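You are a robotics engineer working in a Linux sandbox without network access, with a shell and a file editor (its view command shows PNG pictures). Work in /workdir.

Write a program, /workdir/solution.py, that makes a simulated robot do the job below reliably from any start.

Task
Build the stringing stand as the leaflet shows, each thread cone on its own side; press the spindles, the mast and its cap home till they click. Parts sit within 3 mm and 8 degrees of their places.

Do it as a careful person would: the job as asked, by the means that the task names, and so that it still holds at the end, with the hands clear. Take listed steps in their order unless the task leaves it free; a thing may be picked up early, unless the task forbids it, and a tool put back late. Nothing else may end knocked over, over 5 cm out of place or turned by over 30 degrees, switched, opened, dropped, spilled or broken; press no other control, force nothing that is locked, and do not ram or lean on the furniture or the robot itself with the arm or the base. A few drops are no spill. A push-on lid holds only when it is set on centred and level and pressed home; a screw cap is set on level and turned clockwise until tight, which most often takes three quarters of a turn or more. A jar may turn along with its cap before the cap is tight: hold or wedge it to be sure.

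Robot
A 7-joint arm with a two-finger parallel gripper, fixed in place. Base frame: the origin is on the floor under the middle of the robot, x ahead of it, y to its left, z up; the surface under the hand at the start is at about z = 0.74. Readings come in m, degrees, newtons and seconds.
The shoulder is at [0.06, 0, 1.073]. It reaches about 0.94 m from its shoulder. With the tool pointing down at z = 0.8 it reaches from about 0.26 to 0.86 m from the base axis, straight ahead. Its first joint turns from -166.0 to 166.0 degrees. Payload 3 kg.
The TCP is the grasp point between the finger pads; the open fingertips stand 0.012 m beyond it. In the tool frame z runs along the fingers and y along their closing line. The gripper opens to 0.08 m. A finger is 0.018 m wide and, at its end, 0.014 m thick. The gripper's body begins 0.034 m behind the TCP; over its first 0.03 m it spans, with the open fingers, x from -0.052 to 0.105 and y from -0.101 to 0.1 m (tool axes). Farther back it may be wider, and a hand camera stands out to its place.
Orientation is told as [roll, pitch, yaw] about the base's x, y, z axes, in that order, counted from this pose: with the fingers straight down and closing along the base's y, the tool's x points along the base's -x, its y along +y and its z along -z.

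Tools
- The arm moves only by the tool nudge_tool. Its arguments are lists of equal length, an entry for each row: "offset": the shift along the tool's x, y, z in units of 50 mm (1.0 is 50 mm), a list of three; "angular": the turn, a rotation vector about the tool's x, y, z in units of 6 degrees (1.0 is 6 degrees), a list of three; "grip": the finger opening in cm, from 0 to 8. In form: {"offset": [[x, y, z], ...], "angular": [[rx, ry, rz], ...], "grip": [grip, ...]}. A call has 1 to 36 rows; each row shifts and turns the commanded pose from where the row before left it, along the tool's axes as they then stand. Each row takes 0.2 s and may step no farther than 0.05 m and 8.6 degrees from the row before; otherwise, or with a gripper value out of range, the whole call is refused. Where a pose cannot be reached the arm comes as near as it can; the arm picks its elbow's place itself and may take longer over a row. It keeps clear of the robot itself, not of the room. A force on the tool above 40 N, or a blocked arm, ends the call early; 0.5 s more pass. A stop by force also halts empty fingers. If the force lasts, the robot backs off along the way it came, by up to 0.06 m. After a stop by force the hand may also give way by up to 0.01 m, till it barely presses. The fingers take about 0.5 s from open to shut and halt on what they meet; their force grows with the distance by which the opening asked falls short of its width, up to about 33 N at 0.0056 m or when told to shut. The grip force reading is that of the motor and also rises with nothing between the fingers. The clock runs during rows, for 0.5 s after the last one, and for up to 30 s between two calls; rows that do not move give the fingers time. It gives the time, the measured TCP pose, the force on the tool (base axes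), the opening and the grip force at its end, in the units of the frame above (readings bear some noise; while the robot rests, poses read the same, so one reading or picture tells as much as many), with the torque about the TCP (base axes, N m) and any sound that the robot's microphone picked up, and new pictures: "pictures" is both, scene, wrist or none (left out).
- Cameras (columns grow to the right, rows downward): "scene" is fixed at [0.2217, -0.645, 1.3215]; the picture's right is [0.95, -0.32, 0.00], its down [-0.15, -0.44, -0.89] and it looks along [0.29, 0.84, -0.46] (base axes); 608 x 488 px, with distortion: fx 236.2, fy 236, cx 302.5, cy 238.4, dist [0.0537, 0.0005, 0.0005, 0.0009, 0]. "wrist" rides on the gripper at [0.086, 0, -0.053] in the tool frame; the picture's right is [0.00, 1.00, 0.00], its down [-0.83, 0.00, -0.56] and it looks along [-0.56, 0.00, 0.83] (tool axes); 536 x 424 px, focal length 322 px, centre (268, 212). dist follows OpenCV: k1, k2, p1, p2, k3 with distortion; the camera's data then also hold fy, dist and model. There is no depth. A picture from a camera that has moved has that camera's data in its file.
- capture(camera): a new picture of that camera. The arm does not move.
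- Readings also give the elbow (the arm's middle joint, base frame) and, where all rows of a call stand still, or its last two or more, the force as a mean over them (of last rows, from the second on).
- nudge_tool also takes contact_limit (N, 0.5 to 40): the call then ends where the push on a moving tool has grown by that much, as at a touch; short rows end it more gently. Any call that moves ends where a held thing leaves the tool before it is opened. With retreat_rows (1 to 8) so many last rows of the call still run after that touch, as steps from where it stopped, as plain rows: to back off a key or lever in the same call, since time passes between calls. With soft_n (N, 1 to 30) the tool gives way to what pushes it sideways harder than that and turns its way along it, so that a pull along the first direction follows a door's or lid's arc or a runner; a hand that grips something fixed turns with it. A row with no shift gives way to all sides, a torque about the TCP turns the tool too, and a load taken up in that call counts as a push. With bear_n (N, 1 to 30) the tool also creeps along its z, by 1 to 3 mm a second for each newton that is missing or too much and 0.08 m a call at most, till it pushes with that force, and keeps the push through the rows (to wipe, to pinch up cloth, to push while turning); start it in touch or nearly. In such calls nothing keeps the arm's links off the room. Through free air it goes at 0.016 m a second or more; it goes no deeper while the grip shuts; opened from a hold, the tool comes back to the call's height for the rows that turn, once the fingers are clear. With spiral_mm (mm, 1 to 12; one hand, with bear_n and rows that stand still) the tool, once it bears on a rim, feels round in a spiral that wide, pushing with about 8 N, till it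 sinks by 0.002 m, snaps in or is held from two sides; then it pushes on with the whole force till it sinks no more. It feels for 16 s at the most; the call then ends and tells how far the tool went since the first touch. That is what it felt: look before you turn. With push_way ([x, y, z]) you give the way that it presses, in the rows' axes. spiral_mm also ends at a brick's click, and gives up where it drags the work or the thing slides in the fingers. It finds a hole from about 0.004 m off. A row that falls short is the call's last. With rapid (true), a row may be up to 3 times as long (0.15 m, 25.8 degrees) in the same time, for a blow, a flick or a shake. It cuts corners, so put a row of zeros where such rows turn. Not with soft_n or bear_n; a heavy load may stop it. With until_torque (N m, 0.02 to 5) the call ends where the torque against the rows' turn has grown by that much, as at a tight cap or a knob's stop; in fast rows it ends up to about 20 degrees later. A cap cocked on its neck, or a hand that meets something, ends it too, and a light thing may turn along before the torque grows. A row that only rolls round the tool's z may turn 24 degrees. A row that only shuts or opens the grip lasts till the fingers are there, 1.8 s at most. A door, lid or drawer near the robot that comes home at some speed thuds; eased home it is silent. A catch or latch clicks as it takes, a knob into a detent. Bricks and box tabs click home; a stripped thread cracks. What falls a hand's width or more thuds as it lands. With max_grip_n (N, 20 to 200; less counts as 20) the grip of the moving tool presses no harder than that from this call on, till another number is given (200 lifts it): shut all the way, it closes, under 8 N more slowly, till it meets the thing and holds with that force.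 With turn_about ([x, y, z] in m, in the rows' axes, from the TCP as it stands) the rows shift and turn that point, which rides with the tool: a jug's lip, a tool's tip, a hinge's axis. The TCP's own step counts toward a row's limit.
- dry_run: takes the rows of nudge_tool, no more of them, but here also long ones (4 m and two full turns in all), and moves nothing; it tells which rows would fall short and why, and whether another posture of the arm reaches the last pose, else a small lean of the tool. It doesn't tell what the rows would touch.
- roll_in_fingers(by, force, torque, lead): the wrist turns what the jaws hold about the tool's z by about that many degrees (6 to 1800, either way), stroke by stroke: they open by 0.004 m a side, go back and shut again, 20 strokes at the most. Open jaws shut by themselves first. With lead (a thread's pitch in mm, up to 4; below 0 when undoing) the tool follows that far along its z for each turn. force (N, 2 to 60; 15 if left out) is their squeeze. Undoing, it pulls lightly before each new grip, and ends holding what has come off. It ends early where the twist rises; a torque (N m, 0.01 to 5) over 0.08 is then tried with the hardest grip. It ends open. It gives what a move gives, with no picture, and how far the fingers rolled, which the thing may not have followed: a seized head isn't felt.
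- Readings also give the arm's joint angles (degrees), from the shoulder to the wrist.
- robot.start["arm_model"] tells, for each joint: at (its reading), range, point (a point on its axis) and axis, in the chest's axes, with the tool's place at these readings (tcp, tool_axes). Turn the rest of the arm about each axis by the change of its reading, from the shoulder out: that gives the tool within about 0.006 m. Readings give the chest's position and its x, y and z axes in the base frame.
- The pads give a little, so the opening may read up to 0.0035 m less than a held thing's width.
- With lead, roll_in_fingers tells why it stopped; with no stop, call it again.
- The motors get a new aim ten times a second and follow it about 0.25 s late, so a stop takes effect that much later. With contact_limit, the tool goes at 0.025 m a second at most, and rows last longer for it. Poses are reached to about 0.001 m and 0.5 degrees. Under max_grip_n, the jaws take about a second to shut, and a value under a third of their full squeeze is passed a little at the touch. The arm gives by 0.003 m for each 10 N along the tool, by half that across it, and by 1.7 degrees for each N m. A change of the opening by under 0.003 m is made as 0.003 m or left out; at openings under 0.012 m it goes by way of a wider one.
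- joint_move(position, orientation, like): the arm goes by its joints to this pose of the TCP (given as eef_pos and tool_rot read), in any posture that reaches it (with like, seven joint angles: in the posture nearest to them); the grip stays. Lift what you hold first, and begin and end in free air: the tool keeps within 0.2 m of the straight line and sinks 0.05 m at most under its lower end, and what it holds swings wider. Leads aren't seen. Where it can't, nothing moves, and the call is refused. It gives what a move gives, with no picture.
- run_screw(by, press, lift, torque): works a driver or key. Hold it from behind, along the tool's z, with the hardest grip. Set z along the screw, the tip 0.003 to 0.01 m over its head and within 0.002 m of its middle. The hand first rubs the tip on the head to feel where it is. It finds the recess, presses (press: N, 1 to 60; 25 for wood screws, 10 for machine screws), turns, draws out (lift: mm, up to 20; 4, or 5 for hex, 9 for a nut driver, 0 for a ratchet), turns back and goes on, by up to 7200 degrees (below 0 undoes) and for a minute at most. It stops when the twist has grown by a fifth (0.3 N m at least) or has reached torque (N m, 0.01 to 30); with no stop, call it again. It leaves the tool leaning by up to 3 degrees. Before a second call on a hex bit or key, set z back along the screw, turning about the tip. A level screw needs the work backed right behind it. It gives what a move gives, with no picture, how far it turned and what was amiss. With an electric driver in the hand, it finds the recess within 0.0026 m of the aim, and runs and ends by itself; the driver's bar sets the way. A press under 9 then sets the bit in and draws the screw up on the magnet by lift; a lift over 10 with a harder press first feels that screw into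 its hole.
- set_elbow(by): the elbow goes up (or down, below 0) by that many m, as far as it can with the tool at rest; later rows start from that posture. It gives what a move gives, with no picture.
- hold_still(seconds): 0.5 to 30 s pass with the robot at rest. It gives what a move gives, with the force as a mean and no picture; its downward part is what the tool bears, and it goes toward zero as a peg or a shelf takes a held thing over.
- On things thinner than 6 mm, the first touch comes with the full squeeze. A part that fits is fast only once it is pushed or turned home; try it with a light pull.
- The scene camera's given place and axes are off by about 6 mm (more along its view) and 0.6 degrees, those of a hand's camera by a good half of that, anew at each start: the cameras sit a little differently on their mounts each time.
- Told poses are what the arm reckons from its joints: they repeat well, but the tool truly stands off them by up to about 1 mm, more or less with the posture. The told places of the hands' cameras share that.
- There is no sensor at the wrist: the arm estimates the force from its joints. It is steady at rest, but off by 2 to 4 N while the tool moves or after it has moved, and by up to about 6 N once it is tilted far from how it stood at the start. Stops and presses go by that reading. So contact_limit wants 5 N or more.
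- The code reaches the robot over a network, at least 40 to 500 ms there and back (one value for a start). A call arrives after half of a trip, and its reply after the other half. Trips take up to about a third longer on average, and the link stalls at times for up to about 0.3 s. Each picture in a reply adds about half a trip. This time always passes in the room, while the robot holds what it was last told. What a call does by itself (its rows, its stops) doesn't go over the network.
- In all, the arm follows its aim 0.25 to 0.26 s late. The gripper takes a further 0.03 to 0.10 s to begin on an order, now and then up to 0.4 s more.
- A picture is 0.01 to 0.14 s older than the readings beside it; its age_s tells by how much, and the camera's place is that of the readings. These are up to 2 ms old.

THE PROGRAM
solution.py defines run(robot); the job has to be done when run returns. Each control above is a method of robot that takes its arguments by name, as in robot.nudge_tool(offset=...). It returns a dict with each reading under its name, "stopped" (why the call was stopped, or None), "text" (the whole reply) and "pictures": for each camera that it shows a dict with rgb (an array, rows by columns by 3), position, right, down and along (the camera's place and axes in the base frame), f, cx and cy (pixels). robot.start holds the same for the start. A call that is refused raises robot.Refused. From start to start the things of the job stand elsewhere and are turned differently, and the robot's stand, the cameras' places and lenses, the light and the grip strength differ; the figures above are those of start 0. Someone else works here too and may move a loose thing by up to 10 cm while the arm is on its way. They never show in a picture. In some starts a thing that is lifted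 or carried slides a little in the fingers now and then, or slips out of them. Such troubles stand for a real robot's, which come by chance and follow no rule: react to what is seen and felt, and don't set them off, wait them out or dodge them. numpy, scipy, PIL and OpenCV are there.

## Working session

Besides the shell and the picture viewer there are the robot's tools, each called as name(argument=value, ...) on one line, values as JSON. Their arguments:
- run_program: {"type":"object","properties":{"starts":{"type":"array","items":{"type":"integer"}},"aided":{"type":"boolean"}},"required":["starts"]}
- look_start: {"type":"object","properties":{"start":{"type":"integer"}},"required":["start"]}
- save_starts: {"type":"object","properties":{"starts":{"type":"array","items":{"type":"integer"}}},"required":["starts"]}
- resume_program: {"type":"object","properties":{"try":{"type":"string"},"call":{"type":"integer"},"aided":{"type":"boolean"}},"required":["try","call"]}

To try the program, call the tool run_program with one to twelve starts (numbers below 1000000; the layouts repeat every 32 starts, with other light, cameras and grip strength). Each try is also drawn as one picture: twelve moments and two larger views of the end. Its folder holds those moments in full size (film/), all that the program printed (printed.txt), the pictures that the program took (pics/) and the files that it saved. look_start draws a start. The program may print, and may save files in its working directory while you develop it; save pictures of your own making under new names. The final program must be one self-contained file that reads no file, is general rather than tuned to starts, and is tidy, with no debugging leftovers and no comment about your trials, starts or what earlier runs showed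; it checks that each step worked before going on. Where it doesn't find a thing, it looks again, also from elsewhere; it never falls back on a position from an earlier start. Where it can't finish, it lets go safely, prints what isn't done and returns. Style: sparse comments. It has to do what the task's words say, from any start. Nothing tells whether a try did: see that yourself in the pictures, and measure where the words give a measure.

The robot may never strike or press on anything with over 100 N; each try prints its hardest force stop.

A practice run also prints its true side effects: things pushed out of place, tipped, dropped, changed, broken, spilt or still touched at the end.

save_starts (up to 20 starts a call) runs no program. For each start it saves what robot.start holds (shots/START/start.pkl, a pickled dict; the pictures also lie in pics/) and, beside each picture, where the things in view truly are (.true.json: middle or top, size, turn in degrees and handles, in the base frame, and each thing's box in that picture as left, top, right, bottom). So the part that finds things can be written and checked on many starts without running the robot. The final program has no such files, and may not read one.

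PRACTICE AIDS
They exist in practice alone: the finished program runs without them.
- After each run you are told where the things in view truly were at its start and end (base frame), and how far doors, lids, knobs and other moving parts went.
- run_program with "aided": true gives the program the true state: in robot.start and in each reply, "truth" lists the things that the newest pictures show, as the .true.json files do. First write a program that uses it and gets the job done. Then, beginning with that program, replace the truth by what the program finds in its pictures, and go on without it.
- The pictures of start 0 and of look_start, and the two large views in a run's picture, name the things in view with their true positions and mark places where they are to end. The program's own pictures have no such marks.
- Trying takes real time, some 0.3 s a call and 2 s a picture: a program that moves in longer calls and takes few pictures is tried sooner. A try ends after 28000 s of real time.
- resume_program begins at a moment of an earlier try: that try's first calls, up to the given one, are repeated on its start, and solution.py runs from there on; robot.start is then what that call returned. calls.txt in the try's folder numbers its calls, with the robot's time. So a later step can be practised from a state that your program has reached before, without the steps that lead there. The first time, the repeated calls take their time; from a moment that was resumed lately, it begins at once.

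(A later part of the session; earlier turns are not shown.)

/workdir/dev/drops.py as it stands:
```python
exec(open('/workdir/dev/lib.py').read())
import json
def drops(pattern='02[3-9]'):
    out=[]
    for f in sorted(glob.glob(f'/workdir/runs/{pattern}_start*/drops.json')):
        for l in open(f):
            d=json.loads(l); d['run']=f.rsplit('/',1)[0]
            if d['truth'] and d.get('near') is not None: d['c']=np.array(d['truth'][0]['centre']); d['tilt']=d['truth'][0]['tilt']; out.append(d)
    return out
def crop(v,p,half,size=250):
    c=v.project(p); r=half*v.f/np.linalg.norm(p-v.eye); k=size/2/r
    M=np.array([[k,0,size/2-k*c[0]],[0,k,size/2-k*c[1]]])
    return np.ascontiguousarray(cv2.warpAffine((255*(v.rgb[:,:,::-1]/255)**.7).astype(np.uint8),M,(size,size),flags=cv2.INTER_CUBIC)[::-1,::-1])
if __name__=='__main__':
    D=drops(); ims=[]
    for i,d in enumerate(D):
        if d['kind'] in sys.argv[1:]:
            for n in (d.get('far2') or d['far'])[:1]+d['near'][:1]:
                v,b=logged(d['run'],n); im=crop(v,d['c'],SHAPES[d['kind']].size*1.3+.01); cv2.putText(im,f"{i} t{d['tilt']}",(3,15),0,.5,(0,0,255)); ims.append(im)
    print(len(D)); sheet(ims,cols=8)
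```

run_program(starts=[74,82,85,87,89,118,76,83,90,91,92,93])

```text
start 74: the program ran to its end; ended at 1710 s after 534 calls; force stops 1, the hardest at 40 N; side effects: none; picture: runs/028_start74/film.png
truly, at the start (base frame, m): stringing stand base middle [0.503, -0.446, 0.753], turned -126.0 degrees; cone seat middle [0.27, -0.366, 0.751], turned -122.0 degrees; lime thread cone middle [0.523, -0.148, 0.798], turned -72.0 degrees; cone seat middle [0.596, -0.257, 0.751], turned -156.0 degrees; violet thread cone middle [0.417, -0.261, 0.798], turned 173.0 degrees; thread guide arm middle [0.194, -0.593, 0.746], turned -124.0 degrees; small bead cup middle [0.724, -0.467, 0.753], turned -168.0 degrees; cone spindle middle [0.354, -0.61, 0.803], turned -136.0 degrees; cone spindle middle [0.314, -0.648, 0.803], turned -136.0 degrees; square mast middle [0.274, -0.686, 0.85], turned -136.0 degrees; mast cap middle [0.434, -0.627, 0.75], turned 156.0 degrees; spindle block middle [0.314, -0.648, 0.754], turned -136.0 degrees
truly, at the end (base frame, m): stringing stand base middle [0.503, -0.446, 0.753], turned -126.0 degrees; lime thread cone middle [0.562, -0.402, 0.835], turned -93.0 degrees; violet thread cone middle [0.479, -0.515, 0.835], turned 134.0 degrees; thread guide arm middle [0.519, -0.458, 0.932], turned 54.0 degrees; small bead cup middle [0.475, -0.426, 0.761], turned 83.0 degrees; square mast middle [0.52, -0.458, 0.849], turned 144.0 degrees; mast cap middle [0.52, -0.458, 0.948], turned 26.0 degrees; stringing stand leaflet middle [0.539, -0.725, 0.873], turned -133.0 degrees
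#53 DROP spindle 20
#55 mount: it slipped in the fingers
#278 DROP mast -20
#280 mount: it slipped in the fingers
#328 take_hold: the fingers met something
#478 DROP cup -20
#480 mount: it slipped in the fingers
The stand is built.
534 calls 134 pics 3409s cpu 738s

start 82: the program ran to its end; ended at 930 s after 375 calls; force stops 0; side effects: none; picture: runs/028_start82/film.png
truly, at the start (base frame, m): stringing stand base middle [0.529, 0.348, 0.753], turned -129.0 degrees; cone seat middle [0.527, 0.642, 0.751], turned -155.0 degrees; lime thread cone middle [0.347, 0.609, 0.798], turned -130.0 degrees; cone seat middle [0.35, 0.793, 0.751], turned 148.0 degrees; violet thread cone middle [0.457, 0.547, 0.798], turned 59.0 degrees; thread guide arm middle [0.704, 0.177, 0.746], turned -76.0 degrees; small bead cup middle [0.208, 0.632, 0.753], turned -48.0 degrees; cone spindle middle [0.778, 0.346, 0.803], turned -62.0 degrees; cone spindle middle [0.803, 0.297, 0.803], turned -62.0 degrees; square mast middle [0.829, 0.248, 0.85], turned -62.0 degrees; mast cap middle [0.39, 0.366, 0.75], turned -147.0 degrees
truly, at the end (base frame, m): stringing stand base middle [0.529, 0.348, 0.753], turned -129.0 degrees; cone seat middle [0.501, 0.28, 0.777], turned -83.0 degrees; lime thread cone middle [0.589, 0.39, 0.835], turned -170.0 degrees; cone seat middle [0.588, 0.39, 0.777], turned 7.0 degrees; violet thread cone middle [0.501, 0.28, 0.835], turned 37.0 degrees; thread guide arm middle [0.545, 0.335, 0.932], turned -129.0 degrees; small bead cup middle [0.502, 0.369, 0.761], turned -48.0 degrees; square mast middle [0.545, 0.335, 0.849], turned 142.0 degrees; mast cap middle [0.545, 0.335, 0.948], turned 65.0 degrees
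#53 DROP spindle -20
#55 mount: it slipped in the fingers
#130 take_hold: it is not where it was
#205 DROP violet -20
#207 mount: it slipped in the fingers
#310 DROP cap 0
#312 mount: it slipped in the fingers
The stand is built.
375 calls 91 pics 1721s cpu 232s

start 85: the program ran to its end; ended at 985 s after 400 calls; force stops 0; side effects: none; picture: runs/028_start85/film.png
truly, at the start (base frame, m): stringing stand base middle [0.352, -0.43, 0.753], turned -140.0 degrees; cone seat middle [0.536, -0.372, 0.751], turned -39.0 degrees; lime thread cone middle [0.309, -0.149, 0.798], turned 19.0 degrees; cone seat middle [0.649, -0.2, 0.751], turned 106.0 degrees; violet thread cone middle [0.482, -0.485, 0.798], turned -113.0 degrees; thread guide arm middle [0.12, -0.555, 0.746], turned 48.0 degrees; small bead cup middle [0.561, -0.127, 0.753], turned -81.0 degrees; cone spindle middle [0.295, -0.643, 0.803], turned -158.0 degrees; cone spindle middle [0.244, -0.663, 0.803], turned -158.0 degrees; square mast middle [0.192, -0.683, 0.85], turned -158.0 degrees; mast cap middle [0.22, -0.354, 0.75], turned -46.0 degrees; spindle block middle [0.244, -0.663, 0.754], turned -158.0 degrees
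truly, at the end (base frame, m): stringing stand base middle [0.352, -0.43, 0.753], turned -140.0 degrees; cone seat middle [0.312, -0.491, 0.777], turned -112.0 degrees; lime thread cone middle [0.419, -0.402, 0.835], turned 13.0 degrees; cone seat middle [0.419, -0.401, 0.777], turned -159.0 degrees; violet thread cone middle [0.312, -0.491, 0.835], turned 178.0 degrees; thread guide arm middle [0.366, -0.446, 0.932], turned 41.0 degrees; small bead cup middle [0.329, -0.404, 0.761], turned 159.0 degrees; square mast middle [0.365, -0.446, 0.849], turned -50.0 degrees; mast cap middle [0.365, -0.446, 0.948], turned 69.0 degrees
#79 DROP seat 20
#81 mount: it slipped in the fingers
#191 DROP mast 20
#193 mount: it slipped in the fingers
#271 DROP arm -20
#273 mount: it slipped in the fingers
#295 take_hold: the grip missed
The stand is built.
400 calls 100 pics 2263s cpu 352s

start 87: the program ran to its end; ended at 1292 s after 484 calls; force stops 0; side effects: none; picture: runs/028_start87/film.png
truly, at the start (base frame, m): stringing stand base middle [0.658, -0.05, 0.753], turned -100.0 degrees; cone seat middle [0.487, 0.159, 0.751], turned 103.0 degrees; lime thread cone middle [0.576, 0.139, 0.798], turned 177.0 degrees; cone seat middle [0.448, 0.01, 0.751], turned 131.0 degrees; violet thread cone middle [0.486, 0.314, 0.798], turned -139.0 degrees; thread guide arm middle [0.442, -0.167, 0.746], turned -166.0 degrees; small bead cup middle [0.632, 0.333, 0.753], turned 29.0 degrees; cone spindle middle [0.639, -0.275, 0.803], turned -71.0 degrees; cone spindle middle [0.657, -0.327, 0.803], turned -71.0 degrees; square mast middle [0.675, -0.379, 0.85], turned -71.0 degrees; mast cap middle [0.834, -0.344, 0.75], turned -90.0 degrees
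truly, at the end (base frame, m): stringing stand base middle [0.658, -0.05, 0.753], turned -100.0 degrees; cone seat middle [0.666, -0.123, 0.777], turned 73.0 degrees; lime thread cone middle [0.691, 0.015, 0.835], turned 163.0 degrees; cone seat middle [0.69, 0.016, 0.777], turned 125.0 degrees; violet thread cone middle [0.666, -0.123, 0.835], turned -150.0 degrees; thread guide arm middle [0.678, -0.054, 0.932], turned -100.0 degrees; small bead cup middle [0.625, -0.044, 0.761], turned -74.0 degrees; square mast middle [0.678, -0.053, 0.849], turned -100.0 degrees; mast cap middle [0.678, -0.053, 0.948], turned -41.0 degrees
#105 DROP seat -20
#107 mount: it slipped in the fingers
#177 travel: it slipped in the fingers
#221 DROP mast 20
#223 mount: it slipped in the fingers
#410 DROP cap 0
#412 mount: it slipped in the fingers
#458 take_hold: it is not where it was
The stand is built.
484 calls 117 pics 2990s cpu 554s

start 89: the program ran to its end; ended at 1137 s after 441 calls; force stops 0; side effects: none; picture: runs/028_start89/film.png
truly, at the start (base frame, m): stringing stand base middle [0.476, 0.445, 0.753], turned -46.0 degrees; cone seat middle [0.189, 0.627, 0.751], turned 5.0 degrees; lime thread cone middle [0.257, 0.53, 0.798], turned -8.0 degrees; cone seat middle [0.158, 0.77, 0.751], turned -153.0 degrees; violet thread cone middle [0.29, 0.718, 0.798], turned 96.0 degrees; thread guide arm middle [0.402, 0.273, 0.746], turned 176.0 degrees; small bead cup middle [0.515, 0.589, 0.753], turned -13.0 degrees; cone spindle middle [0.713, 0.439, 0.803], turned -50.0 degrees; cone spindle middle [0.748, 0.397, 0.803], turned -50.0 degrees; square mast middle [0.784, 0.355, 0.85], turned -50.0 degrees; mast cap middle [0.742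, 0.272, 0.75], turned -141.0 degrees
truly, at the end (base frame, m): stringing stand base middle [0.476, 0.445, 0.753], turned -46.0 degrees; cone seat middle [0.442, 0.509, 0.777], turned 4.0 degrees; lime thread cone middle [0.443, 0.509, 0.835], turned -25.0 degrees; violet thread cone middle [0.54, 0.409, 0.835], turned 22.0 degrees; thread guide arm middle [0.49, 0.459, 0.932], turned 135.0 degrees; small bead cup middle [0.451, 0.421, 0.761], turned -161.0 degrees; square mast middle [0.49, 0.459, 0.849], turned -136.0 degrees; mast cap middle [0.49, 0.459, 0.948], turned -98.0 degrees
#103 DROP seat 20
#105 mount: it slipped in the fingers
#193 DROP mast 20
#195 mount: it slipped in the fingers
#335 DROP arm -20
#337 mount: it slipped in the fingers
#372 take_hold: it is not where it was
The stand is built.
441 calls 108 pics 2780s cpu 493s

start 118: the program ran to its end; ended at 2291 s after 850 calls; force stops 0; side effects: none; picture: runs/028_start118/film.png
truly, at the start (base frame, m): stringing stand base middle [0.438, -0.057, 0.753], turned -82.0 degrees; cone seat middle [0.59, 0.162, 0.751], turned 124.0 degrees; lime thread cone middle [0.622, 0.039, 0.798], turned 66.0 degrees; cone seat middle [0.407, 0.147, 0.751], turned 141.0 degrees; violet thread cone middle [0.785, 0.221, 0.798], turned 111.0 degrees; thread guide arm middle [0.56, -0.187, 0.746], turned -91.0 degrees; small bead cup middle [0.686, 0.263, 0.753], turned -77.0 degrees; cone spindle middle [0.659, -0.1, 0.803], turned -76.0 degrees; cone spindle middle [0.672, -0.153, 0.803], turned -76.0 degrees; square mast middle [0.685, -0.207, 0.85], turned -76.0 degrees; mast cap middle [0.619, -0.351, 0.75], turned -142.0 degrees; spindle block middle [0.672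, -0.153, 0.754], turned -76.0 degrees
truly, at the end (base frame, m): stringing stand base middle [0.435, -0.192, 0.753], turned -82.0 degrees; cone seat middle [0.445, -0.12, 0.777], turned 95.0 degrees; lime thread cone middle [0.444, -0.12, 0.835], turned 45.0 degrees; cone seat middle [0.465, -0.259, 0.777], turned 79.0 degrees; violet thread cone middle [0.466, -0.26, 0.835], turned 61.0 degrees; thread guide arm middle [0.455, -0.189, 0.932], turned -82.0 degrees; small bead cup middle [0.401, -0.197, 0.761], turned -159.0 degrees; square mast middle [0.455, -0.189, 0.849], turned -81.0 degrees; mast cap middle [0.455, -0.189, 0.948], turned 23.0 degrees; spindle block middle [0.672, -0.153, 0.754], turned -76.0 degrees
#53 travel: it slipped in the fingers
#79 DROP spindle 20
#81 mount: it slipped in the fingers
#227 DROP spindle 0
#229 mount: it slipped in the fingers
#345 travel: it slipped in the fingers
#457 travel: it slipped in the fingers
#494 take_hold: the grip missed
#675 pick: it slipped in the fingers
#722 DROP cap -20
#724 mount: it slipped in the fingers
The stand is built.
850 calls 254 pics 3692s cpu 751s

start 76: the program ran to its end; ended at 1176 s after 448 calls; force stops 0; side effects: none; picture: runs/028_start76/film.png
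truly, at the start (base frame, m): stringing stand base middle [0.451, 0.238, 0.753], turned -140.0 degrees; cone seat middle [0.218, 0.482, 0.751], turned 145.0 degrees; lime thread cone middle [0.405, 0.459, 0.798], turned -69.0 degrees; cone seat middle [0.287, 0.584, 0.751], turned -118.0 degrees; violet thread cone middle [0.543, 0.535, 0.798], turned -124.0 degrees; thread guide arm middle [0.671, 0.192, 0.746], turned 165.0 degrees; small bead cup middle [0.389, 0.607, 0.753], turned -9.0 degrees; cone spindle middle [0.728, 0.297, 0.803], turned -13.0 degrees; cone spindle middle [0.782, 0.284, 0.803], turned -13.0 degrees; square mast middle [0.836, 0.272, 0.85], turned -13.0 degrees; mast cap middle [0.333, 0.401, 0.75], turned 146.0 degrees
truly, at the end (base frame, m): stringing stand base middle [0.451, 0.238, 0.753], turned -140.0 degrees; cone seat middle [0.517, 0.268, 0.777], turned 103.0 degrees; lime thread cone middle [0.516, 0.267, 0.835], turned -98.0 degrees; cone seat middle [0.41, 0.178, 0.777], turned 152.0 degrees; violet thread cone middle [0.411, 0.179, 0.835], turned 179.0 degrees; thread guide arm middle [0.464, 0.223, 0.932], turned -140.0 degrees; small bead cup middle [0.428, 0.265, 0.761], turned -14.0 degrees; square mast middle [0.464, 0.223, 0.849], turned -140.0 degrees; mast cap middle [0.464, 0.223, 0.948], turned 113.0 degrees
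#49 DROP spindle 0
#51 mount: it slipped in the fingers
#216 DROP mast 0
#218 mount: it slipped in the fingers
#246 travel: it slipped in the fingers
#357 DROP arm 20
#359 mount: it slipped in the fingers
The stand is built.
448 calls 111 pics 2851s cpu 527s

start 83: the program ran to its end; ended at 827 s after 390 calls; force stops 0; side effects: none; picture: runs/028_start83/film.png
truly, at the start (base frame, m): stringing stand base middle [0.534, 0.289, 0.753], turned 46.0 degrees; cone seat middle [0.296, 0.687, 0.751], turned -16.0 degrees; lime thread cone middle [0.426, 0.383, 0.798], turned -9.0 degrees; cone seat middle [0.477, 0.541, 0.751], turned 56.0 degrees; violet thread cone middle [0.659, 0.471, 0.798], turned 110.0 degrees; thread guide arm middle [0.665, 0.03, 0.746], turned 94.0 degrees; small bead cup middle [0.534, 0.449, 0.753], turned 49.0 degrees; cone spindle middle [0.696, 0.255, 0.803], turned -46.0 degrees; cone spindle middle [0.734, 0.216, 0.803], turned -46.0 degrees; square mast middle [0.772, 0.176, 0.85], turned -46.0 degrees; mast cap middle [0.799, 0.3, 0.75], turned -22.0 degrees
truly, at the end (base frame, m): stringing stand base middle [0.534, 0.289, 0.753], turned 46.0 degrees; lime thread cone middle [0.471, 0.253, 0.835], turned -12.0 degrees; cone seat middle [0.471, 0.252, 0.777], turned 24.0 degrees; violet thread cone middle [0.568, 0.353, 0.835], turned 29.0 degrees; thread guide arm middle [0.52, 0.303, 0.932], turned 46.0 degrees; small bead cup middle [0.559, 0.265, 0.761], turned -115.0 degrees; square mast middle [0.52, 0.303, 0.849], turned -44.0 degrees; mast cap middle [0.52, 0.303, 0.948], turned 14.0 degrees; spindle block middle [0.734, 0.216, 0.754], turned -46.0 degrees
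#77 take_hold: it is not where it was
#87 pick: it slipped in the fingers
#220 DROP arm 0
#222 mount: it slipped in the fingers
#251 put_down: it slipped in the fingers
#298 DROP cap 0
#300 mount: it slipped in the fingers
#351 mount: it slipped in the fingers
The stand is built.
390 calls 99 pics 1720s cpu 237s

start 90: the program ran to its end; ended at 1102 s after 426 calls; force stops 0; side effects: none; picture: runs/028_start90/film.png
truly, at the start (base frame, m): stringing stand base middle [0.473, 0.46, 0.753], turned -44.0 degrees; cone seat middle [0.514, 0.595, 0.751], turned 100.0 degrees; lime thread cone middle [0.321, 0.729, 0.798], turned -40.0 degrees; cone seat middle [0.359, 0.374, 0.751], turned -143.0 degrees; violet thread cone middle [0.26, 0.566, 0.798], turned 125.0 degrees; thread guide arm middle [0.597, 0.254, 0.746], turned 133.0 degrees; small bead cup middle [0.122, 0.7, 0.753], turned 91.0 degrees; cone spindle middle [0.668, 0.4, 0.803], turned -24.0 degrees; cone spindle middle [0.718, 0.377, 0.803], turned -24.0 degrees; square mast middle [0.768, 0.355, 0.85], turned -24.0 degrees; mast cap middle [0.605, 0.559, 0.75], turned 137.0 degrees
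truly, at the end (base frame, m): stringing stand base middle [0.473, 0.46, 0.753], turned -44.0 degrees; lime thread cone middle [0.437, 0.524, 0.835], turned -108.0 degrees; violet thread cone middle [0.537, 0.426, 0.835], turned 120.0 degrees; thread guide arm middle [0.487, 0.474, 0.932], turned -44.0 degrees; small bead cup middle [0.448, 0.435, 0.761], turned -5.0 degrees; square mast middle [0.487, 0.474, 0.849], turned -135.0 degrees; mast cap middle [0.487, 0.474, 0.948], turned -101.0 degrees
#123 DROP lime 0
#125 mount: it slipped in the fingers
#194 DROP mast 20
#196 mount: it slipped in the fingers
#337 DROP arm -20
#339 mount: it slipped in the fingers
The stand is built.
426 calls 100 pics 2711s cpu 494s

start 91: the program ran to its end; ended at 2274 s after 603 calls; force stops 5, the hardest at 40 N; side effects: none; picture: runs/028_start91/film.png
truly, at the start (base frame, m): stringing stand base middle [0.57, -0.1, 0.753], turned -90.0 degrees; cone seat middle [0.655, 0.078, 0.751], turned 27.0 degrees; lime thread cone middle [0.366, 0.212, 0.798], turned -109.0 degrees; cone seat middle [0.686, -0.011, 0.751], turned -179.0 degrees; violet thread cone middle [0.521, 0.122, 0.798], turned 147.0 degrees; thread guide arm middle [0.392, -0.203, 0.746], turned 57.0 degrees; small bead cup middle [0.676, 0.226, 0.753], turned 155.0 degrees; cone spindle middle [0.613, -0.304, 0.803], turned -106.0 degrees; cone spindle middle [0.598, -0.357, 0.803], turned -106.0 degrees; square mast middle [0.583, -0.41, 0.85], turned -106.0 degrees; mast cap middle [0.648, -0.482, 0.75], turned 8.0 degrees; spindle block middle [0.598, -0.357, 0.754], turned -106.0 degrees
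truly, at the end (base frame, m): stringing stand base middle [0.57, -0.1, 0.753], turned -90.0 degrees; cone seat middle [0.655, 0.078, 0.751], turned 27.0 degrees; lime thread cone middle [0.366, 0.212, 0.798], turned -109.0 degrees; cone seat middle [0.699, -0.027, 0.751], turned -120.0 degrees; violet thread cone middle [0.521, 0.122, 0.799], turned 147.0 degrees; thread guide arm middle [0.392, -0.203, 0.746], turned 57.0 degrees; small bead cup middle [0.676, 0.226, 0.753], turned 155.0 degrees; cone spindle middle [0.59, -0.03, 0.802], turned -128.0 degrees; cone spindle middle [1.032, -0.367, 0.747], turned -9.0 degrees; square mast middle [0.619, -0.419, 0.85], turned -106.0 degrees; mast cap middle [0.648, -0.482, 0.75], turned 8.0 degrees; stringing stand leaflet middle [0.862, -0.029, 0.873], turned -83.0 degrees; spindle block middle [0.634, -0.367, 0.754], turned -106.0 degrees
#52 DROP spindle 20
#54 mount: it slipped in the fingers
#161 take_hold: the grip missed
#284 fetch: the hand can't get at it
#394 fetch: the hand can't get at it
#419 take_hold: the grip missed
#521 fetch: the hand can't get at it
#546 take_hold: the grip missed
#602 take_hold: the fingers met something
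Stopped: the fingers met something
Not done: spindle for the violet cone (the fingers met something)
Not done: seat for the lime cone (not begun)
Not done: seat for the violet cone (not begun)
Not done: lime cone (not begun)
Not done: violet cone (not begun)
Not done: mast (not begun)
Not done: guide arm (not begun)
Not done: mast cap (not begun)
Not done: bead cup (not begun)
603 calls 186 pics 3728s cpu 1008s

start 92: the program ran to its end; ended at 928 s after 422 calls; force stops 0; side effects: none; picture: runs/028_start92/film.png
truly, at the start (base frame, m): stringing stand base middle [0.439, 0.235, 0.753], turned 104.0 degrees; cone seat middle [0.552, 0.704, 0.751], turned 84.0 degrees; lime thread cone middle [0.285, 0.493, 0.798], turned -160.0 degrees; cone seat middle [0.381, 0.664, 0.751], turned -67.0 degrees; violet thread cone middle [0.496, 0.485, 0.798], turned 133.0 degrees; thread guide arm middle [0.771, 0.113, 0.746], turned -129.0 degrees; small bead cup middle [0.19, 0.61, 0.753], turned 151.0 degrees; cone spindle middle [0.642, 0.326, 0.803], turned -40.0 degrees; cone spindle middle [0.685, 0.291, 0.803], turned -40.0 degrees; square mast middle [0.727, 0.256, 0.85], turned -40.0 degrees; mast cap middle [0.715, 0.459, 0.75], turned 103.0 degrees; spindle block middle [0.685, 0.291, 0.754], turned -40.0 degrees
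truly, at the end (base frame, m): stringing stand base middle [0.439, 0.235, 0.753], turned 104.0 degrees; cone seat middle [0.403, 0.298, 0.777], turned -62.0 degrees; lime thread cone middle [0.438, 0.163, 0.835], turned -71.0 degrees; cone seat middle [0.437, 0.162, 0.777], turned -109.0 degrees; violet thread cone middle [0.403, 0.297, 0.835], turned 126.0 degrees; thread guide arm middle [0.42, 0.229, 0.932], turned -75.0 degrees; small bead cup middle [0.474, 0.244, 0.761], turned 31.0 degrees; square mast middle [0.42, 0.23, 0.849], turned 14.0 degrees; mast cap middle [0.42, 0.23, 0.948], turned 147.0 degrees
#76 DROP seat 20
#78 mount: it slipped in the fingers
#142 DROP lime -20
#144 mount: it slipped in the fingers
#196 take_hold: the grip missed
#219 take_hold: the grip missed
#356 DROP cap 20
#358 mount: it slipped in the fingers
The stand is built.
422 calls 112 pics 1763s cpu 247s

start 93: the program ran to its end; ended at 1200 s after 439 calls; force stops 0; side effects: none; picture: runs/028_start93/film.png
truly, at the start (base frame, m): stringing stand base middle [0.421, -0.227, 0.753], turned -3.0 degrees; cone seat middle [0.593, 0.084, 0.751], turned 137.0 degrees; lime thread cone middle [0.454, 0.106, 0.798], turned -102.0 degrees; cone seat middle [0.465, 0.013, 0.751], turned -118.0 degrees; violet thread cone middle [0.698, -0.113, 0.798], turned 41.0 degrees; thread guide arm middle [0.6, -0.422, 0.746], turned -102.0 degrees; small bead cup middle [0.619, 0.214, 0.753], turned 174.0 degrees; cone spindle middle [0.693, -0.341, 0.803], turned -84.0 degrees; cone spindle middle [0.699, -0.396, 0.803], turned -84.0 degrees; square mast middle [0.704, -0.451, 0.85], turned -84.0 degrees; mast cap middle [0.572, -0.036, 0.75], turned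 163.0 degrees; spindle block middle [0.699, -0.396, 0.754], turned -84.0 degrees
truly, at the end (base frame, m): stringing stand base middle [0.421, -0.227, 0.753], turned -3.0 degrees; cone seat middle [0.352, -0.204, 0.777], turned 82.0 degrees; lime thread cone middle [0.352, -0.204, 0.835], turned -153.0 degrees; cone seat middle [0.492, -0.21, 0.777], turned -98.0 degrees; violet thread cone middle [0.493, -0.211, 0.835], turned 25.0 degrees; thread guide arm middle [0.421, -0.206, 0.932], turned -3.0 degrees; small bead cup middle [0.419, -0.262, 0.761], turned 15.0 degrees; square mast middle [0.422, -0.207, 0.849], turned 177.0 degrees; mast cap middle [0.422, -0.207, 0.948], turned 143.0 degrees; spindle block middle [0.699, -0.396, 0.754], turned -84.0 degrees
#24 DROP spindle 20
#26 mount: it slipped in the fingers
#218 DROP mast 0
#220 mount: it slipped in the fingers
#244 take_hold: the grip missed
#350 DROP arm 20
#352 mount: it slipped in the fingers
The stand is built.
439 calls 109 pics 2884s cpu 530s
```

```bash
cd /workdir && grep -n "stopped\|Trouble\|tell_ends\|> drag\|> take_hold\|> relay\|> unblock\|DROP" runs/028_start91/log.txt | cut -c1-230 | head -90
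```

```text
55:        > take_hold spindle[0.6121 -0.3050 0.7530 y-106.0 t0.0] (0.6121 -0.3050 0.8320 y31.1 p15.0)
120:        > take_hold spindle[0.5969 -0.3581 0.7530 y-105.9 t0.0] (0.5969 -0.3581 0.8320 y20.3 p20.0)
131:    DROP spindle[0.5791 -0.3310 0.8790 y-110.5 t15.9]
134:    !! Trouble mount it slipped in the fingers
171:          tell_ends (view64 view67 view70) (view57 view59 view61) spindle[0.4438 -0.1557 0.7548 y86.0 t94.1] -> True s0.12
174:      > relay spindle[0.4334 -0.1709 0.7519 y147.0 t90.0]
176:      > unblock spindle[0.4334 -0.1709 0.7519 y147.0 t90.0]
177:        > relay arm[0.3908 -0.2031 0.7400 y56.9 t0.0]
179:        > relay seat[0.6860 -0.0135 0.7400 y-0.0 t0.0]
181:            > take_hold seat[0.6860 -0.0135 0.7400 y-0.0 t0.0] (0.6860 -0.0135 0.7555 y-25.2 p10.0)
196:            #82 t255.7 x20 [0.699, -0.0279, 0.7563] [0.1, 10.4, 33.7] F[1.5, -0.2, 0.9] w0.0545 j3=-15.1 j5=7.9 stopped in row 20: the force on the tool changed by as much as was asked; the commanded po
269:          tell_ends (view105 view108 view111) (view98 view100 view102) spindle[0.5720 -0.0354 0.7779 y0.4 t1.2] -> False s0.08
316:          tell_ends (view126 view129 view132) (view119 view121 view123) spindle[0.6178 -0.4331 0.7725 y-122.8 t94.6] -> True s0.25
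319:      > relay spindle[0.6194 -0.4320 0.7678 y-16.2 t90.0]
321:      > unblock spindle[0.6194 -0.4320 0.7678 y-16.2 t90.0]
323:      > drag spindle[0.6194 -0.4320 0.7678 y-16.2 t90.0]
327:        #135 t495.1 x17 [0.6327, -0.3879, 0.7821] [-0.2, 14.8, 71.4] F[1.6, 0.4, 1.9] w0.0 j3=-27.7 j5=11.2 stopped in row 16: the force on the tool changed by as much as was asked; the commanded po
366:          tell_ends (view146 view149 view152) (view139 view141 view143) spindle[0.6513 -0.4054 0.7689 y176.2 t90.5] -> True s0.23
369:      > relay spindle[0.6525 -0.4001 0.7677 y-12.4 t90.0]
371:          > take_hold spindle[0.6525 -0.4001 0.7677 y-12.4 t90.0] (0.6656 -0.3405 0.7792 y77.6 p50.0)
379:            #159 t589.0 x5 [0.6663, -0.3405, 0.7827] [0.7, 50.1, 78.1] F[-0.4, 0.8, 2.7] w0.0255 j3=-39.6 j5=-26.9 stopped in row 3: the force on the tool changed by as much as was asked; the commanded pos
382:            !! Trouble take_hold the grip missed
424:          tell_ends (view172 view175 view178) (view165 view167 view169) spindle[0.6792 -0.3155 0.7465 y132.8 t91.7] -> True s0.26
427:      > drag spindle[0.6493 -0.4011 0.7689 y167.5 t90.0]
431:        #181 t679.5 x17 [0.6594, -0.3566, 0.7825] [0.1, -15.1, -105.3] F[0.4, 0.2, 0.8] w0.0 j3=-51.5 j5=45.2 stopped in row 17: the force on the tool changed by as much as was asked; the commanded po
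470:          tell_ends (view192 view195 view198) (view185 view187 view189) spindle[0.5179 -0.2257 0.7845 y113.7 t90.3] -> False s0.15
525:          tell_ends (view213 view216 view219) (view206 view208 view210) spindle[0.6396 -0.2076 0.7549 y82.1 t66.2] -> True s0.22
528:      > relay spindle[0.6412 -0.2070 0.7682 y-24.9 t92.4]
530:      > unblock spindle[0.6412 -0.2070 0.7682 y-24.9 t92.4]
532:      > drag spindle[0.6412 -0.2070 0.7682 y-24.9 t92.4]
536:        #222 t859.9 x17 [0.6417, -0.1564, 0.7784] [0.0, -0.3, 0.2] F[0.4, -1.0, 1.1] w0.0 j3=-29.1 j5=34.7 stopped in row 17: the force on the tool changed by as much as was asked; the commanded po
575:          tell_ends (view233 view236 view239) (view226 view228 view230) spindle[0.6406 -0.2092 0.7696 y-44.4 t95.4] -> True s0.19
578:      > relay spindle[0.6408 -0.2080 0.7682 y-16.2 t91.6]
580:      > unblock spindle[0.6408 -0.2080 0.7682 y-16.2 t91.6]
582:      > drag spindle[0.6408 -0.2080 0.7682 y-16.2 t91.6]
586:        #242 t933.5 x17 [0.642, -0.1577, 0.7785] [0.0, 0.0, -0.1] F[-0.2, -0.3, 1.9] w0.0 j3=-31.7 j5=37.4 stopped in row 16: the force on the tool passed its limit at 40 N (the readings are from a
621:          tell_ends (view253 view256 view259) (view246 view248 view250) spindle[0.6403 -0.2100 0.7667 y-19.1 t92.0] -> True s0.21
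624:      > relay spindle[0.6415 -0.1064 0.7668 y-0.2 t90.0]
626:      > unblock spindle[0.6415 -0.1064 0.7668 y-0.2 t90.0]
628:      > drag spindle[0.6415 -0.1064 0.7668 y-0.2 t90.0]
632:        #262 t1006.3 x17 [0.6422, -0.1567, 0.7784] [-0.2, -0.1, -0.3] F[0.7, -1.0, 1.0] w0.0 j3=-33.9 j5=39.8 stopped in row 17: the force on the tool changed by as much as was asked; the commanded po
667:          tell_ends (view273 view276 view279) (view266 view268 view270) spindle[0.6404 -0.2086 0.7722 y-109.9 t96.2] -> True s0.20
670:      > relay spindle[0.6408 -0.2087 0.7685 y-59.1 t91.7]
672:      > unblock spindle[0.6408 -0.2087 0.7685 y-59.1 t91.7]
674:      > drag spindle[0.6408 -0.2087 0.7685 y-59.1 t91.7]
678:        #282 t1081.8 x17 [0.6409, -0.1584, 0.7785] [0.1, -0.1, -0.4] F[0.1, 1.6, 1.1] w0.0 j3=-36.4 j5=43.0 stopped in row 17: the force on the tool changed by as much as was asked; the commanded po
682:      !! Trouble fetch the hand can't get at it
720:          tell_ends (view295 view298 view301) (view288 view290 view292) spindle[0.6411 -0.2090 0.7665 y-62.9 t92.8] -> True s0.22
723:      > relay spindle[0.6409 -0.2092 0.7685 y-23.5 t91.8]
725:      > unblock spindle[0.6409 -0.2092 0.7685 y-23.5 t91.8]
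727:      > drag spindle[0.6409 -0.2092 0.7685 y-23.5 t91.8]
731:        #304 t1162.9 x17 [0.6426, -0.1585, 0.7785] [0.0, 0.1, -0.3] F[-0.6, -1.0, 1.7] w0.0 j3=-39.5 j5=46.1 stopped in row 17: the force on the tool changed by as much as was asked; the commanded po
766:          tell_ends (view315 view318 view321) (view308 view310 view312) spindle[0.6407 -0.2102 0.7659 y-19.1 t91.7] -> True s0.21
769:      > relay spindle[0.6409 -0.2094 0.7660 y-0.6 t90.0]
771:      > unblock spindle[0.6409 -0.2094 0.7660 y-0.6 t90.0]
773:      > drag spindle[0.6409 -0.2094 0.7660 y-0.6 t90.0]
777:        #324 t1242.2 x17 [0.6415, -0.1579, 0.7786] [-0.1, 0.3, -0.3] F[-0.5, -1.5, 0.9] w0.0 j3=-43.0 j5=49.6 stopped in row 16: the force on the tool passed its limit at 40 N (the readings are from a
812:          tell_ends (view335 view338 view341) (view328 view330 view332) spindle[0.6406 -0.2109 0.7660 y-11.9 t91.8] -> True s0.25
815:      > relay spindle[0.6413 -0.1092 0.7674 y-0.1 t90.0]
817:      > unblock spindle[0.6413 -0.1092 0.7674 y-0.1 t90.0]
819:      > drag spindle[0.6413 -0.1092 0.7674 y-0.1 t90.0]
823:        #344 t1320.8 x17 [0.6418, -0.1587, 0.7787] [-0.1, -0.1, -0.4] F[-0.5, -0.9, 2.5] w0.0 j3=-45.5 j5=53.0 stopped in row 17: the force on the tool changed by as much as was asked; the commanded po
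858:          tell_ends (view355 view358 view361) (view348 view350 view352) spindle[0.6412 -0.1070 0.7700 y41.8 t84.7] -> True s0.24
861:      > relay spindle[0.6412 -0.1816 0.7647 y-0.4 t90.0]
863:      > unblock spindle[0.6412 -0.1816 0.7647 y-0.4 t90.0]
865:      > drag spindle[0.6412 -0.1816 0.7647 y-0.4 t90.0]
870:        #365 t1412.7 x17 [0.6423, -0.1306, 0.7785] [0.2, -0.2, 167.2] F[0.2, -0.4, 0.3] w0.0 j3=-22.3 j5=26.1 stopped in row 16: the force on the tool changed by as much as was asked; the commanded po
923:          tell_ends (view382 view385 view388) (view375 view377 view379) spindle[0.6460 -0.1929 0.7949 y-32.5 t91.4] -> True s0.17
926:      > relay spindle[0.6411 -0.1805 0.7662 y179.7 t90.0]
928:      > unblock spindle[0.6411 -0.1805 0.7662 y179.7 t90.0]
930:      > drag spindle[0.6411 -0.1805 0.7662 y179.7 t90.0]
935:        #392 t1526.7 x17 [0.6411, -0.1297, 0.7782] [0.0, 0.0, 167.3] F[-2.7, 0.1, 3.6] w0.0 j3=-16.4 j5=19.7 stopped in row 17: the force on the tool changed by as much as was asked; the commanded po
939:      !! Trouble fetch the hand can't get at it
977:          tell_ends (view405 view408 view411) (view398 view400 view402) spindle[0.6401 -0.1810 0.7700 y-130.0 t93.5] -> True s0.19
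980:      > relay spindle[0.6405 -0.1797 0.7697 y-124.4 t92.1]
982:          > take_hold spindle[0.6405 -0.1797 0.7697 y-124.4 t92.1] (0.6408 -0.1547 0.7804 y89.4 p30.0)
989:            #417 t1612.8 x5 [0.6407, -0.1658, 0.7812] [0.0, 29.9, 88.0] F[0.0, 0.2, 1.2] w0.0249 j3=-35.5 j5=-14.3 stopped in row 3: the force on the tool changed by as much as was asked; the commanded pos
992:            !! Trouble take_hold the grip missed
1030:          tell_ends (view430 view433 view436) (view423 view425 view427) spindle[0.6394 -0.2078 0.7707 y-105.5 t96.2] -> True s0.21
1033:      > drag spindle[0.6416 -0.1076 0.7662 y179.7 t90.0]
1037:        #439 t1687.9 x17 [0.6418, -0.1583, 0.7783] [0.0, 0.0, -0.4] F[0.9, 1.7, 3.6] w0.0 j3=-34.8 j5=40.9 stopped in row 16: the force on the tool changed by as much as was asked; the commanded po
1072:          tell_ends (view450 view453 view456) (view443 view445 view447) spindle[0.6439 -0.1186 0.7408 y154.9 t90.4] -> True s0.20
1075:      > relay spindle[0.6400 -0.1181 0.7377 y-148.2 t88.1]
1077:      > unblock spindle[0.6400 -0.1181 0.7377 y-148.2 t88.1]
1079:      > drag spindle[0.6400 -0.1181 0.7377 y-148.2 t88.1]
1083:        #459 t1765.4 x17 [0.6485, -0.1659, 0.7544] [0.1, -14.9, -1.3] F[-1.1, -0.6, 1.3] w0.0 j3=-25.6 j5=65.6 stopped in row 16: the force on the tool changed by as much as was asked; the commanded po
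1084:        #460 t1766.8 x10 [0.6529, -0.1649, 0.7544] [0.0, -14.8, -1.3] F[-2.0, -1.0, 0.3] w0.0 j3=-25.9 j5=64.9 stopped in row 3: the force on the tool passed its limit at 40 N (the readings are from af
1118:          tell_ends (view470 view473 view476) (view463 view465 view467) spindle[0.6407 -0.1185 0.7358 y-123.1 t86.6] -> True s0.19
1121:      > relay spindle[0.6409 -0.1183 0.7364 y-139.6 t86.7]
1123:      > unblock spindle[0.6409 -0.1183 0.7364 y-139.6 t86.7]
```

View /workdir/runs/028_start91/film.png

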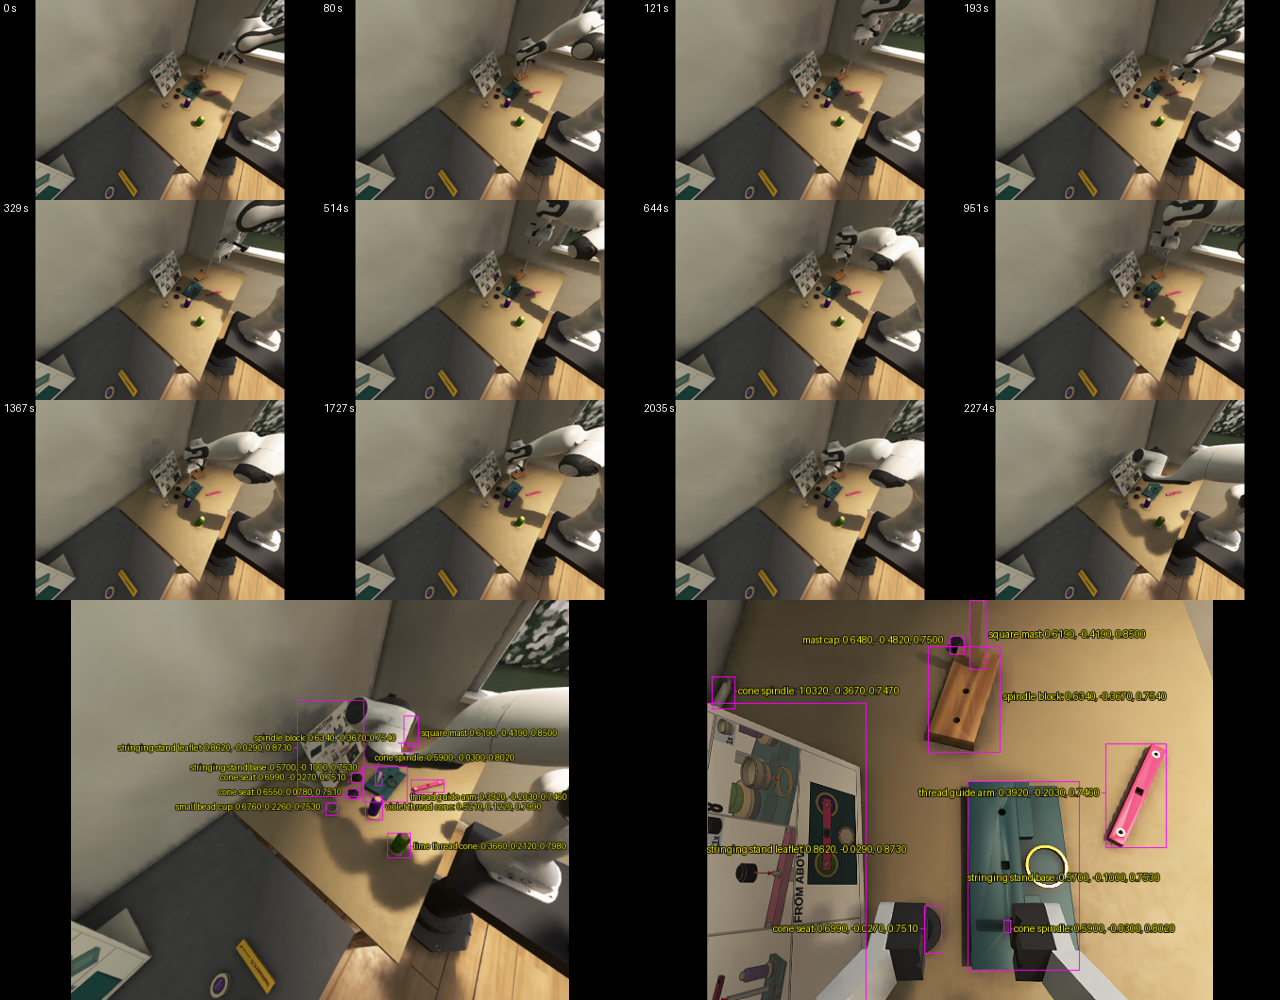

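```bash
cd /workdir && cat dev/t_fall.py dev/lib.py dev/ov.py; grep -n "stopped in row.*40 N" -B12 runs/028_start74/log.txt | cut -c1-200
```

```text
exec(open('/workdir/dev/drops.py').read().split("if __name__")[0])
D=drops(); sel=[i for i in range(len(D)) if len(sys.argv)<3 or str(i) in sys.argv[2:] or D[i]['kind'] in sys.argv[2:]]
for i in sel[int(sys.argv[1])::2]:
    d=D[i]; kind=d['kind']; t0=time.time()
    L=[logged(d['run'],n) for n in d.get('far2') or d['far']]; views=[l[0] for l in L]; b=L[0][1]; part=b.things[d['index']]
    for e in D[:i]:
        if e['run']==d['run'] and 'T' not in e:
            try: e['T']=pickle.load(open(f"/workdir/tmp/fall{D.index(e)}.pkl",'rb'))
            except Exception: pass
    if kind!='mast': b.things+=[Thing(e['kind'],e['T']) for e in D[:i] if e['run']==d['run'] and 'T' in e]
    c=d['c'] if 'far2' in d else np.array(d['where'])
    s=lambda vs:'s%.2f m%.0f e%.0f t%.0f'%(*b.agreement(vs,part,part.pose),np.linalg.norm(part.middle-d['c'])*1e3,tilt_of(part.pose))
    ok=b.find_fallen(views,part,b.sightings(views,part,c,.18)); a=s(views); t1=time.time()
    nv=[logged(d['run'],n)[0] for n in d['near']] if i not in (14,20,26) else []
    ok2=ok and b.tell_ends(nv,views,part)
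    good=ok2 and np.linalg.norm(part.middle-d['c'])<.005 and abs(tilt_of(part.pose)-d['tilt'])<8
    if good: pickle.dump(part.pose,open(f'/workdir/tmp/fall{i}.pkl','wb'))
    print(i,kind,d['tilt'],'ok ' if good else 'BAD',ok,a,'|',len(nv),ok2,s(nv+views),'%.0f+%.0fs'%(t1-t0,time.time()-t1),flush=True)
import pickle,sys,glob,time
for f in sorted(glob.glob('/workdir/src/*.py')): exec(compile(open(f).read(),f,'exec'))
def survey(s):
    d=pickle.load(open(sorted(glob.glob(f'/workdir/runs/*_start{s}/survey.pkl'))[-1],'rb'))
    return [View(x['pic'],x['tool'],x['opening'],np.zeros(6)) for x in d['shots']],d['truth']
NAMES={'stringing stand base':'base','cone seat':'seat','lime thread cone':'lime','violet thread cone':'violet','thread guide arm':'arm','small bead cup':'cup','cone spindle':'spindle','square mast':'mast','mast cap':'cap','spindle block':'block','stringing stand leaflet':'leaflet'}
def true_things(truth):
    return [(NAMES[t['name']],standing(*t['centre'][:2],t['yaw'],t['foot_top_z'][0])@frame((0,-.0965*('leaflet' in t['name']),0))) for t in truth if t['name'] in NAMES]
def draw(items,size=490):
    ims=[]
    for view,shape,T,bl in items:
        P,n=outline(view,shape,T,bl); u=view.project(apply(T,P))
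        if len(u)==0: u=view.project(apply(T,shape.points))
        lo,hi=u.min(0),u.max(0); c=(lo+hi)/2; k=min(8,size/((hi-lo).max()+16))
        Mx=np.array([[k,0,size/2-k*c[0]],[0,k,size/2-k*c[1]]]); im=cv2.warpAffine((255*(view.rgb[:,:,::-1]/255)**.7).astype(np.uint8),Mx,(size,size),flags=cv2.INTER_CUBIC)
        for q in u@Mx[:,:2].T+Mx[:,2]: cv2.circle(im,(int(q[0]*16),int(q[1]*16)),14,(0,0,255),-1,cv2.LINE_AA,4)
        ims.append(im[::-1,::-1])
    return ims
def sheet(ims,out='/workdir/tmp/a.png',cols=4):
    ims=list(ims); cols=min(cols,len(ims))
    while len(ims)%cols: ims.append(ims[0]*0)
    cv2.imwrite(out,np.vstack([np.hstack(ims[i:i+cols]) for i in range(0,len(ims),cols)]))
class FakeArm:
    pass
def logged(run,n):
    """The view and the bench as they were at call n of a run."""
    d=pickle.load(open(glob.glob(f'/workdir/runs/{run}*/v{n}.pkl')[0] if '/' not in run else f'{run}/v{n}.pkl','rb'))
    R=d['told'][:3,:3]
    v=View(dict(rgb=d['rgb'],right=R[:,0],down=R[:,1],along=R[:,2],position=d['told'][:3,3],f=d['f'],cx=d['centre'][0]+.5,cy=d['centre'][1]+.5),d['tool'],d['opening'],d['mount'])
    a=FakeArm(); a.frame=a.tool=d['tool']; a.opening=d['opening']
    b=Bench(a); b.mount=d['mount']; b.table=d['table']
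    b.things=[Thing(k,T) for k,T,c in d['things']]
    for t,(k,T,c) in zip(b.things,d['things']): t.carrier=None if c==-1 else a if c==-2 else b.things[c]
    if not b.missing(): b.fence()
    return v,b
def overlay(v,items,k=2,flip=True):
    im=cv2.resize((255*(v.rgb[:,:,::-1]/255)**.7).astype(np.uint8),None,fx=k,fy=k,interpolation=cv2.INTER_CUBIC)
    for shape,T in items:
        if shape is WALL: continue
        P,n=outline(v,shape,T,items,step=4)
        for q in (v.project(apply(T,P))+.5)*k-.5: cv2.circle(im,(int(q[0]*16),int(q[1]*16)),14,(0,0,255),-1,cv2.LINE_AA,4)
    return np.ascontiguousarray(im[::-1,::-1]) if flip else im
exec(open('/workdir/dev/lib.py').read())
ims=[]
for a in sys.argv[1:]:
    run,n=a.split(':'); v,b=logged(run,n); ims.append(overlay(v,b.others(),2 if len(sys.argv)<6 else 1))
sheet(ims,cols=2 if len(ims)<5 else 3)
676-              #297 t890.1 x15 [0.2444, -0.6061, 0.8725] [-0.2, 10.2, -45.7] F[2.7, 0.9, -1.9] w0.0374 j3=6.7 j5=-10.1 
677-              #298 t893.4 x12 [0.2445, -0.6059, 0.8229] [0.0, 9.8, -45.7] F[4.0, 0.3, -2.3] w0.0374 j3=5.9 j5=-10.3 
678-            fit_near view299 mast[0.3290 -0.6913 0.7876 y-55.3 t99.3] -> (0.5405 [0.3304 -0.6916 0.7876 y-55.2 t99.3]) s0.54
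679-            #300 t897.5 x11 [0.245, -0.6062, 0.7775] [0.1, 9.9, -45.2] F[3.5, 2.6, -1.8] w0.0374 j3=5.0 j5=-10.8 
680-            #301 t898.6 x1 [0.2461, -0.6062, 0.7751] [0.1, 9.8, -45.2] F[2.3, 2.4, -2.2] w0.0374 j3=5.0 j5=-10.8 
681-            #302 t900.5 x5 [0.2461, -0.6063, 0.7696] [0.1, 9.8, -45.2] F[2.2, 2.3, -1.5] w0.0374 j3=4.9 j5=-10.8 
682-            #303 t902.1 x2 [0.2461, -0.6061, 0.7702] [0.1, 9.8, -45.2] F[2.2, 2.2, -1.5] w0.0146 j3=4.9 j5=-10.8 
683-          #304 t903.8 x4 [0.2461, -0.6061, 0.8002] [0.1, 9.9, -45.2] F[1.4, -0.9, -1.8] w0.0146 j3=6.4 j5=-11.4 
684-        > put_down mast[0.3307 -0.6914 0.8173 y-44.6 t99.2] [0.1772 -0.3952 0.7473 y30.5 t90.0]
685-          > travel (0.2817 -0.3336 0.7795 y-149.5 p19.1)
686-            #305 t909.7 x22 [0.2816, -0.3339, 0.8296] [-0.2, 19.2, -149.4] F[0.6, -0.3, -2.4] w0.0146 j3=5.4 j5=44.2 
687-            #306 t913.0 x12 [0.2816, -0.3341, 0.7794] [0.1, 19.0, -149.4] F[1.1, -0.1, -0.7] w0.0146 j3=11.7 j5=51.6 
688:          #307 t917.0 x19 [0.282, -0.3341, 0.7558] [0.1, 19.0, -149.9] F[1.3, -0.6, -1.9] w0.0146 j3=13.1 j5=55.5 stopped in row 16: the force on the tool passed its limit at 40 N (the readings ar
```

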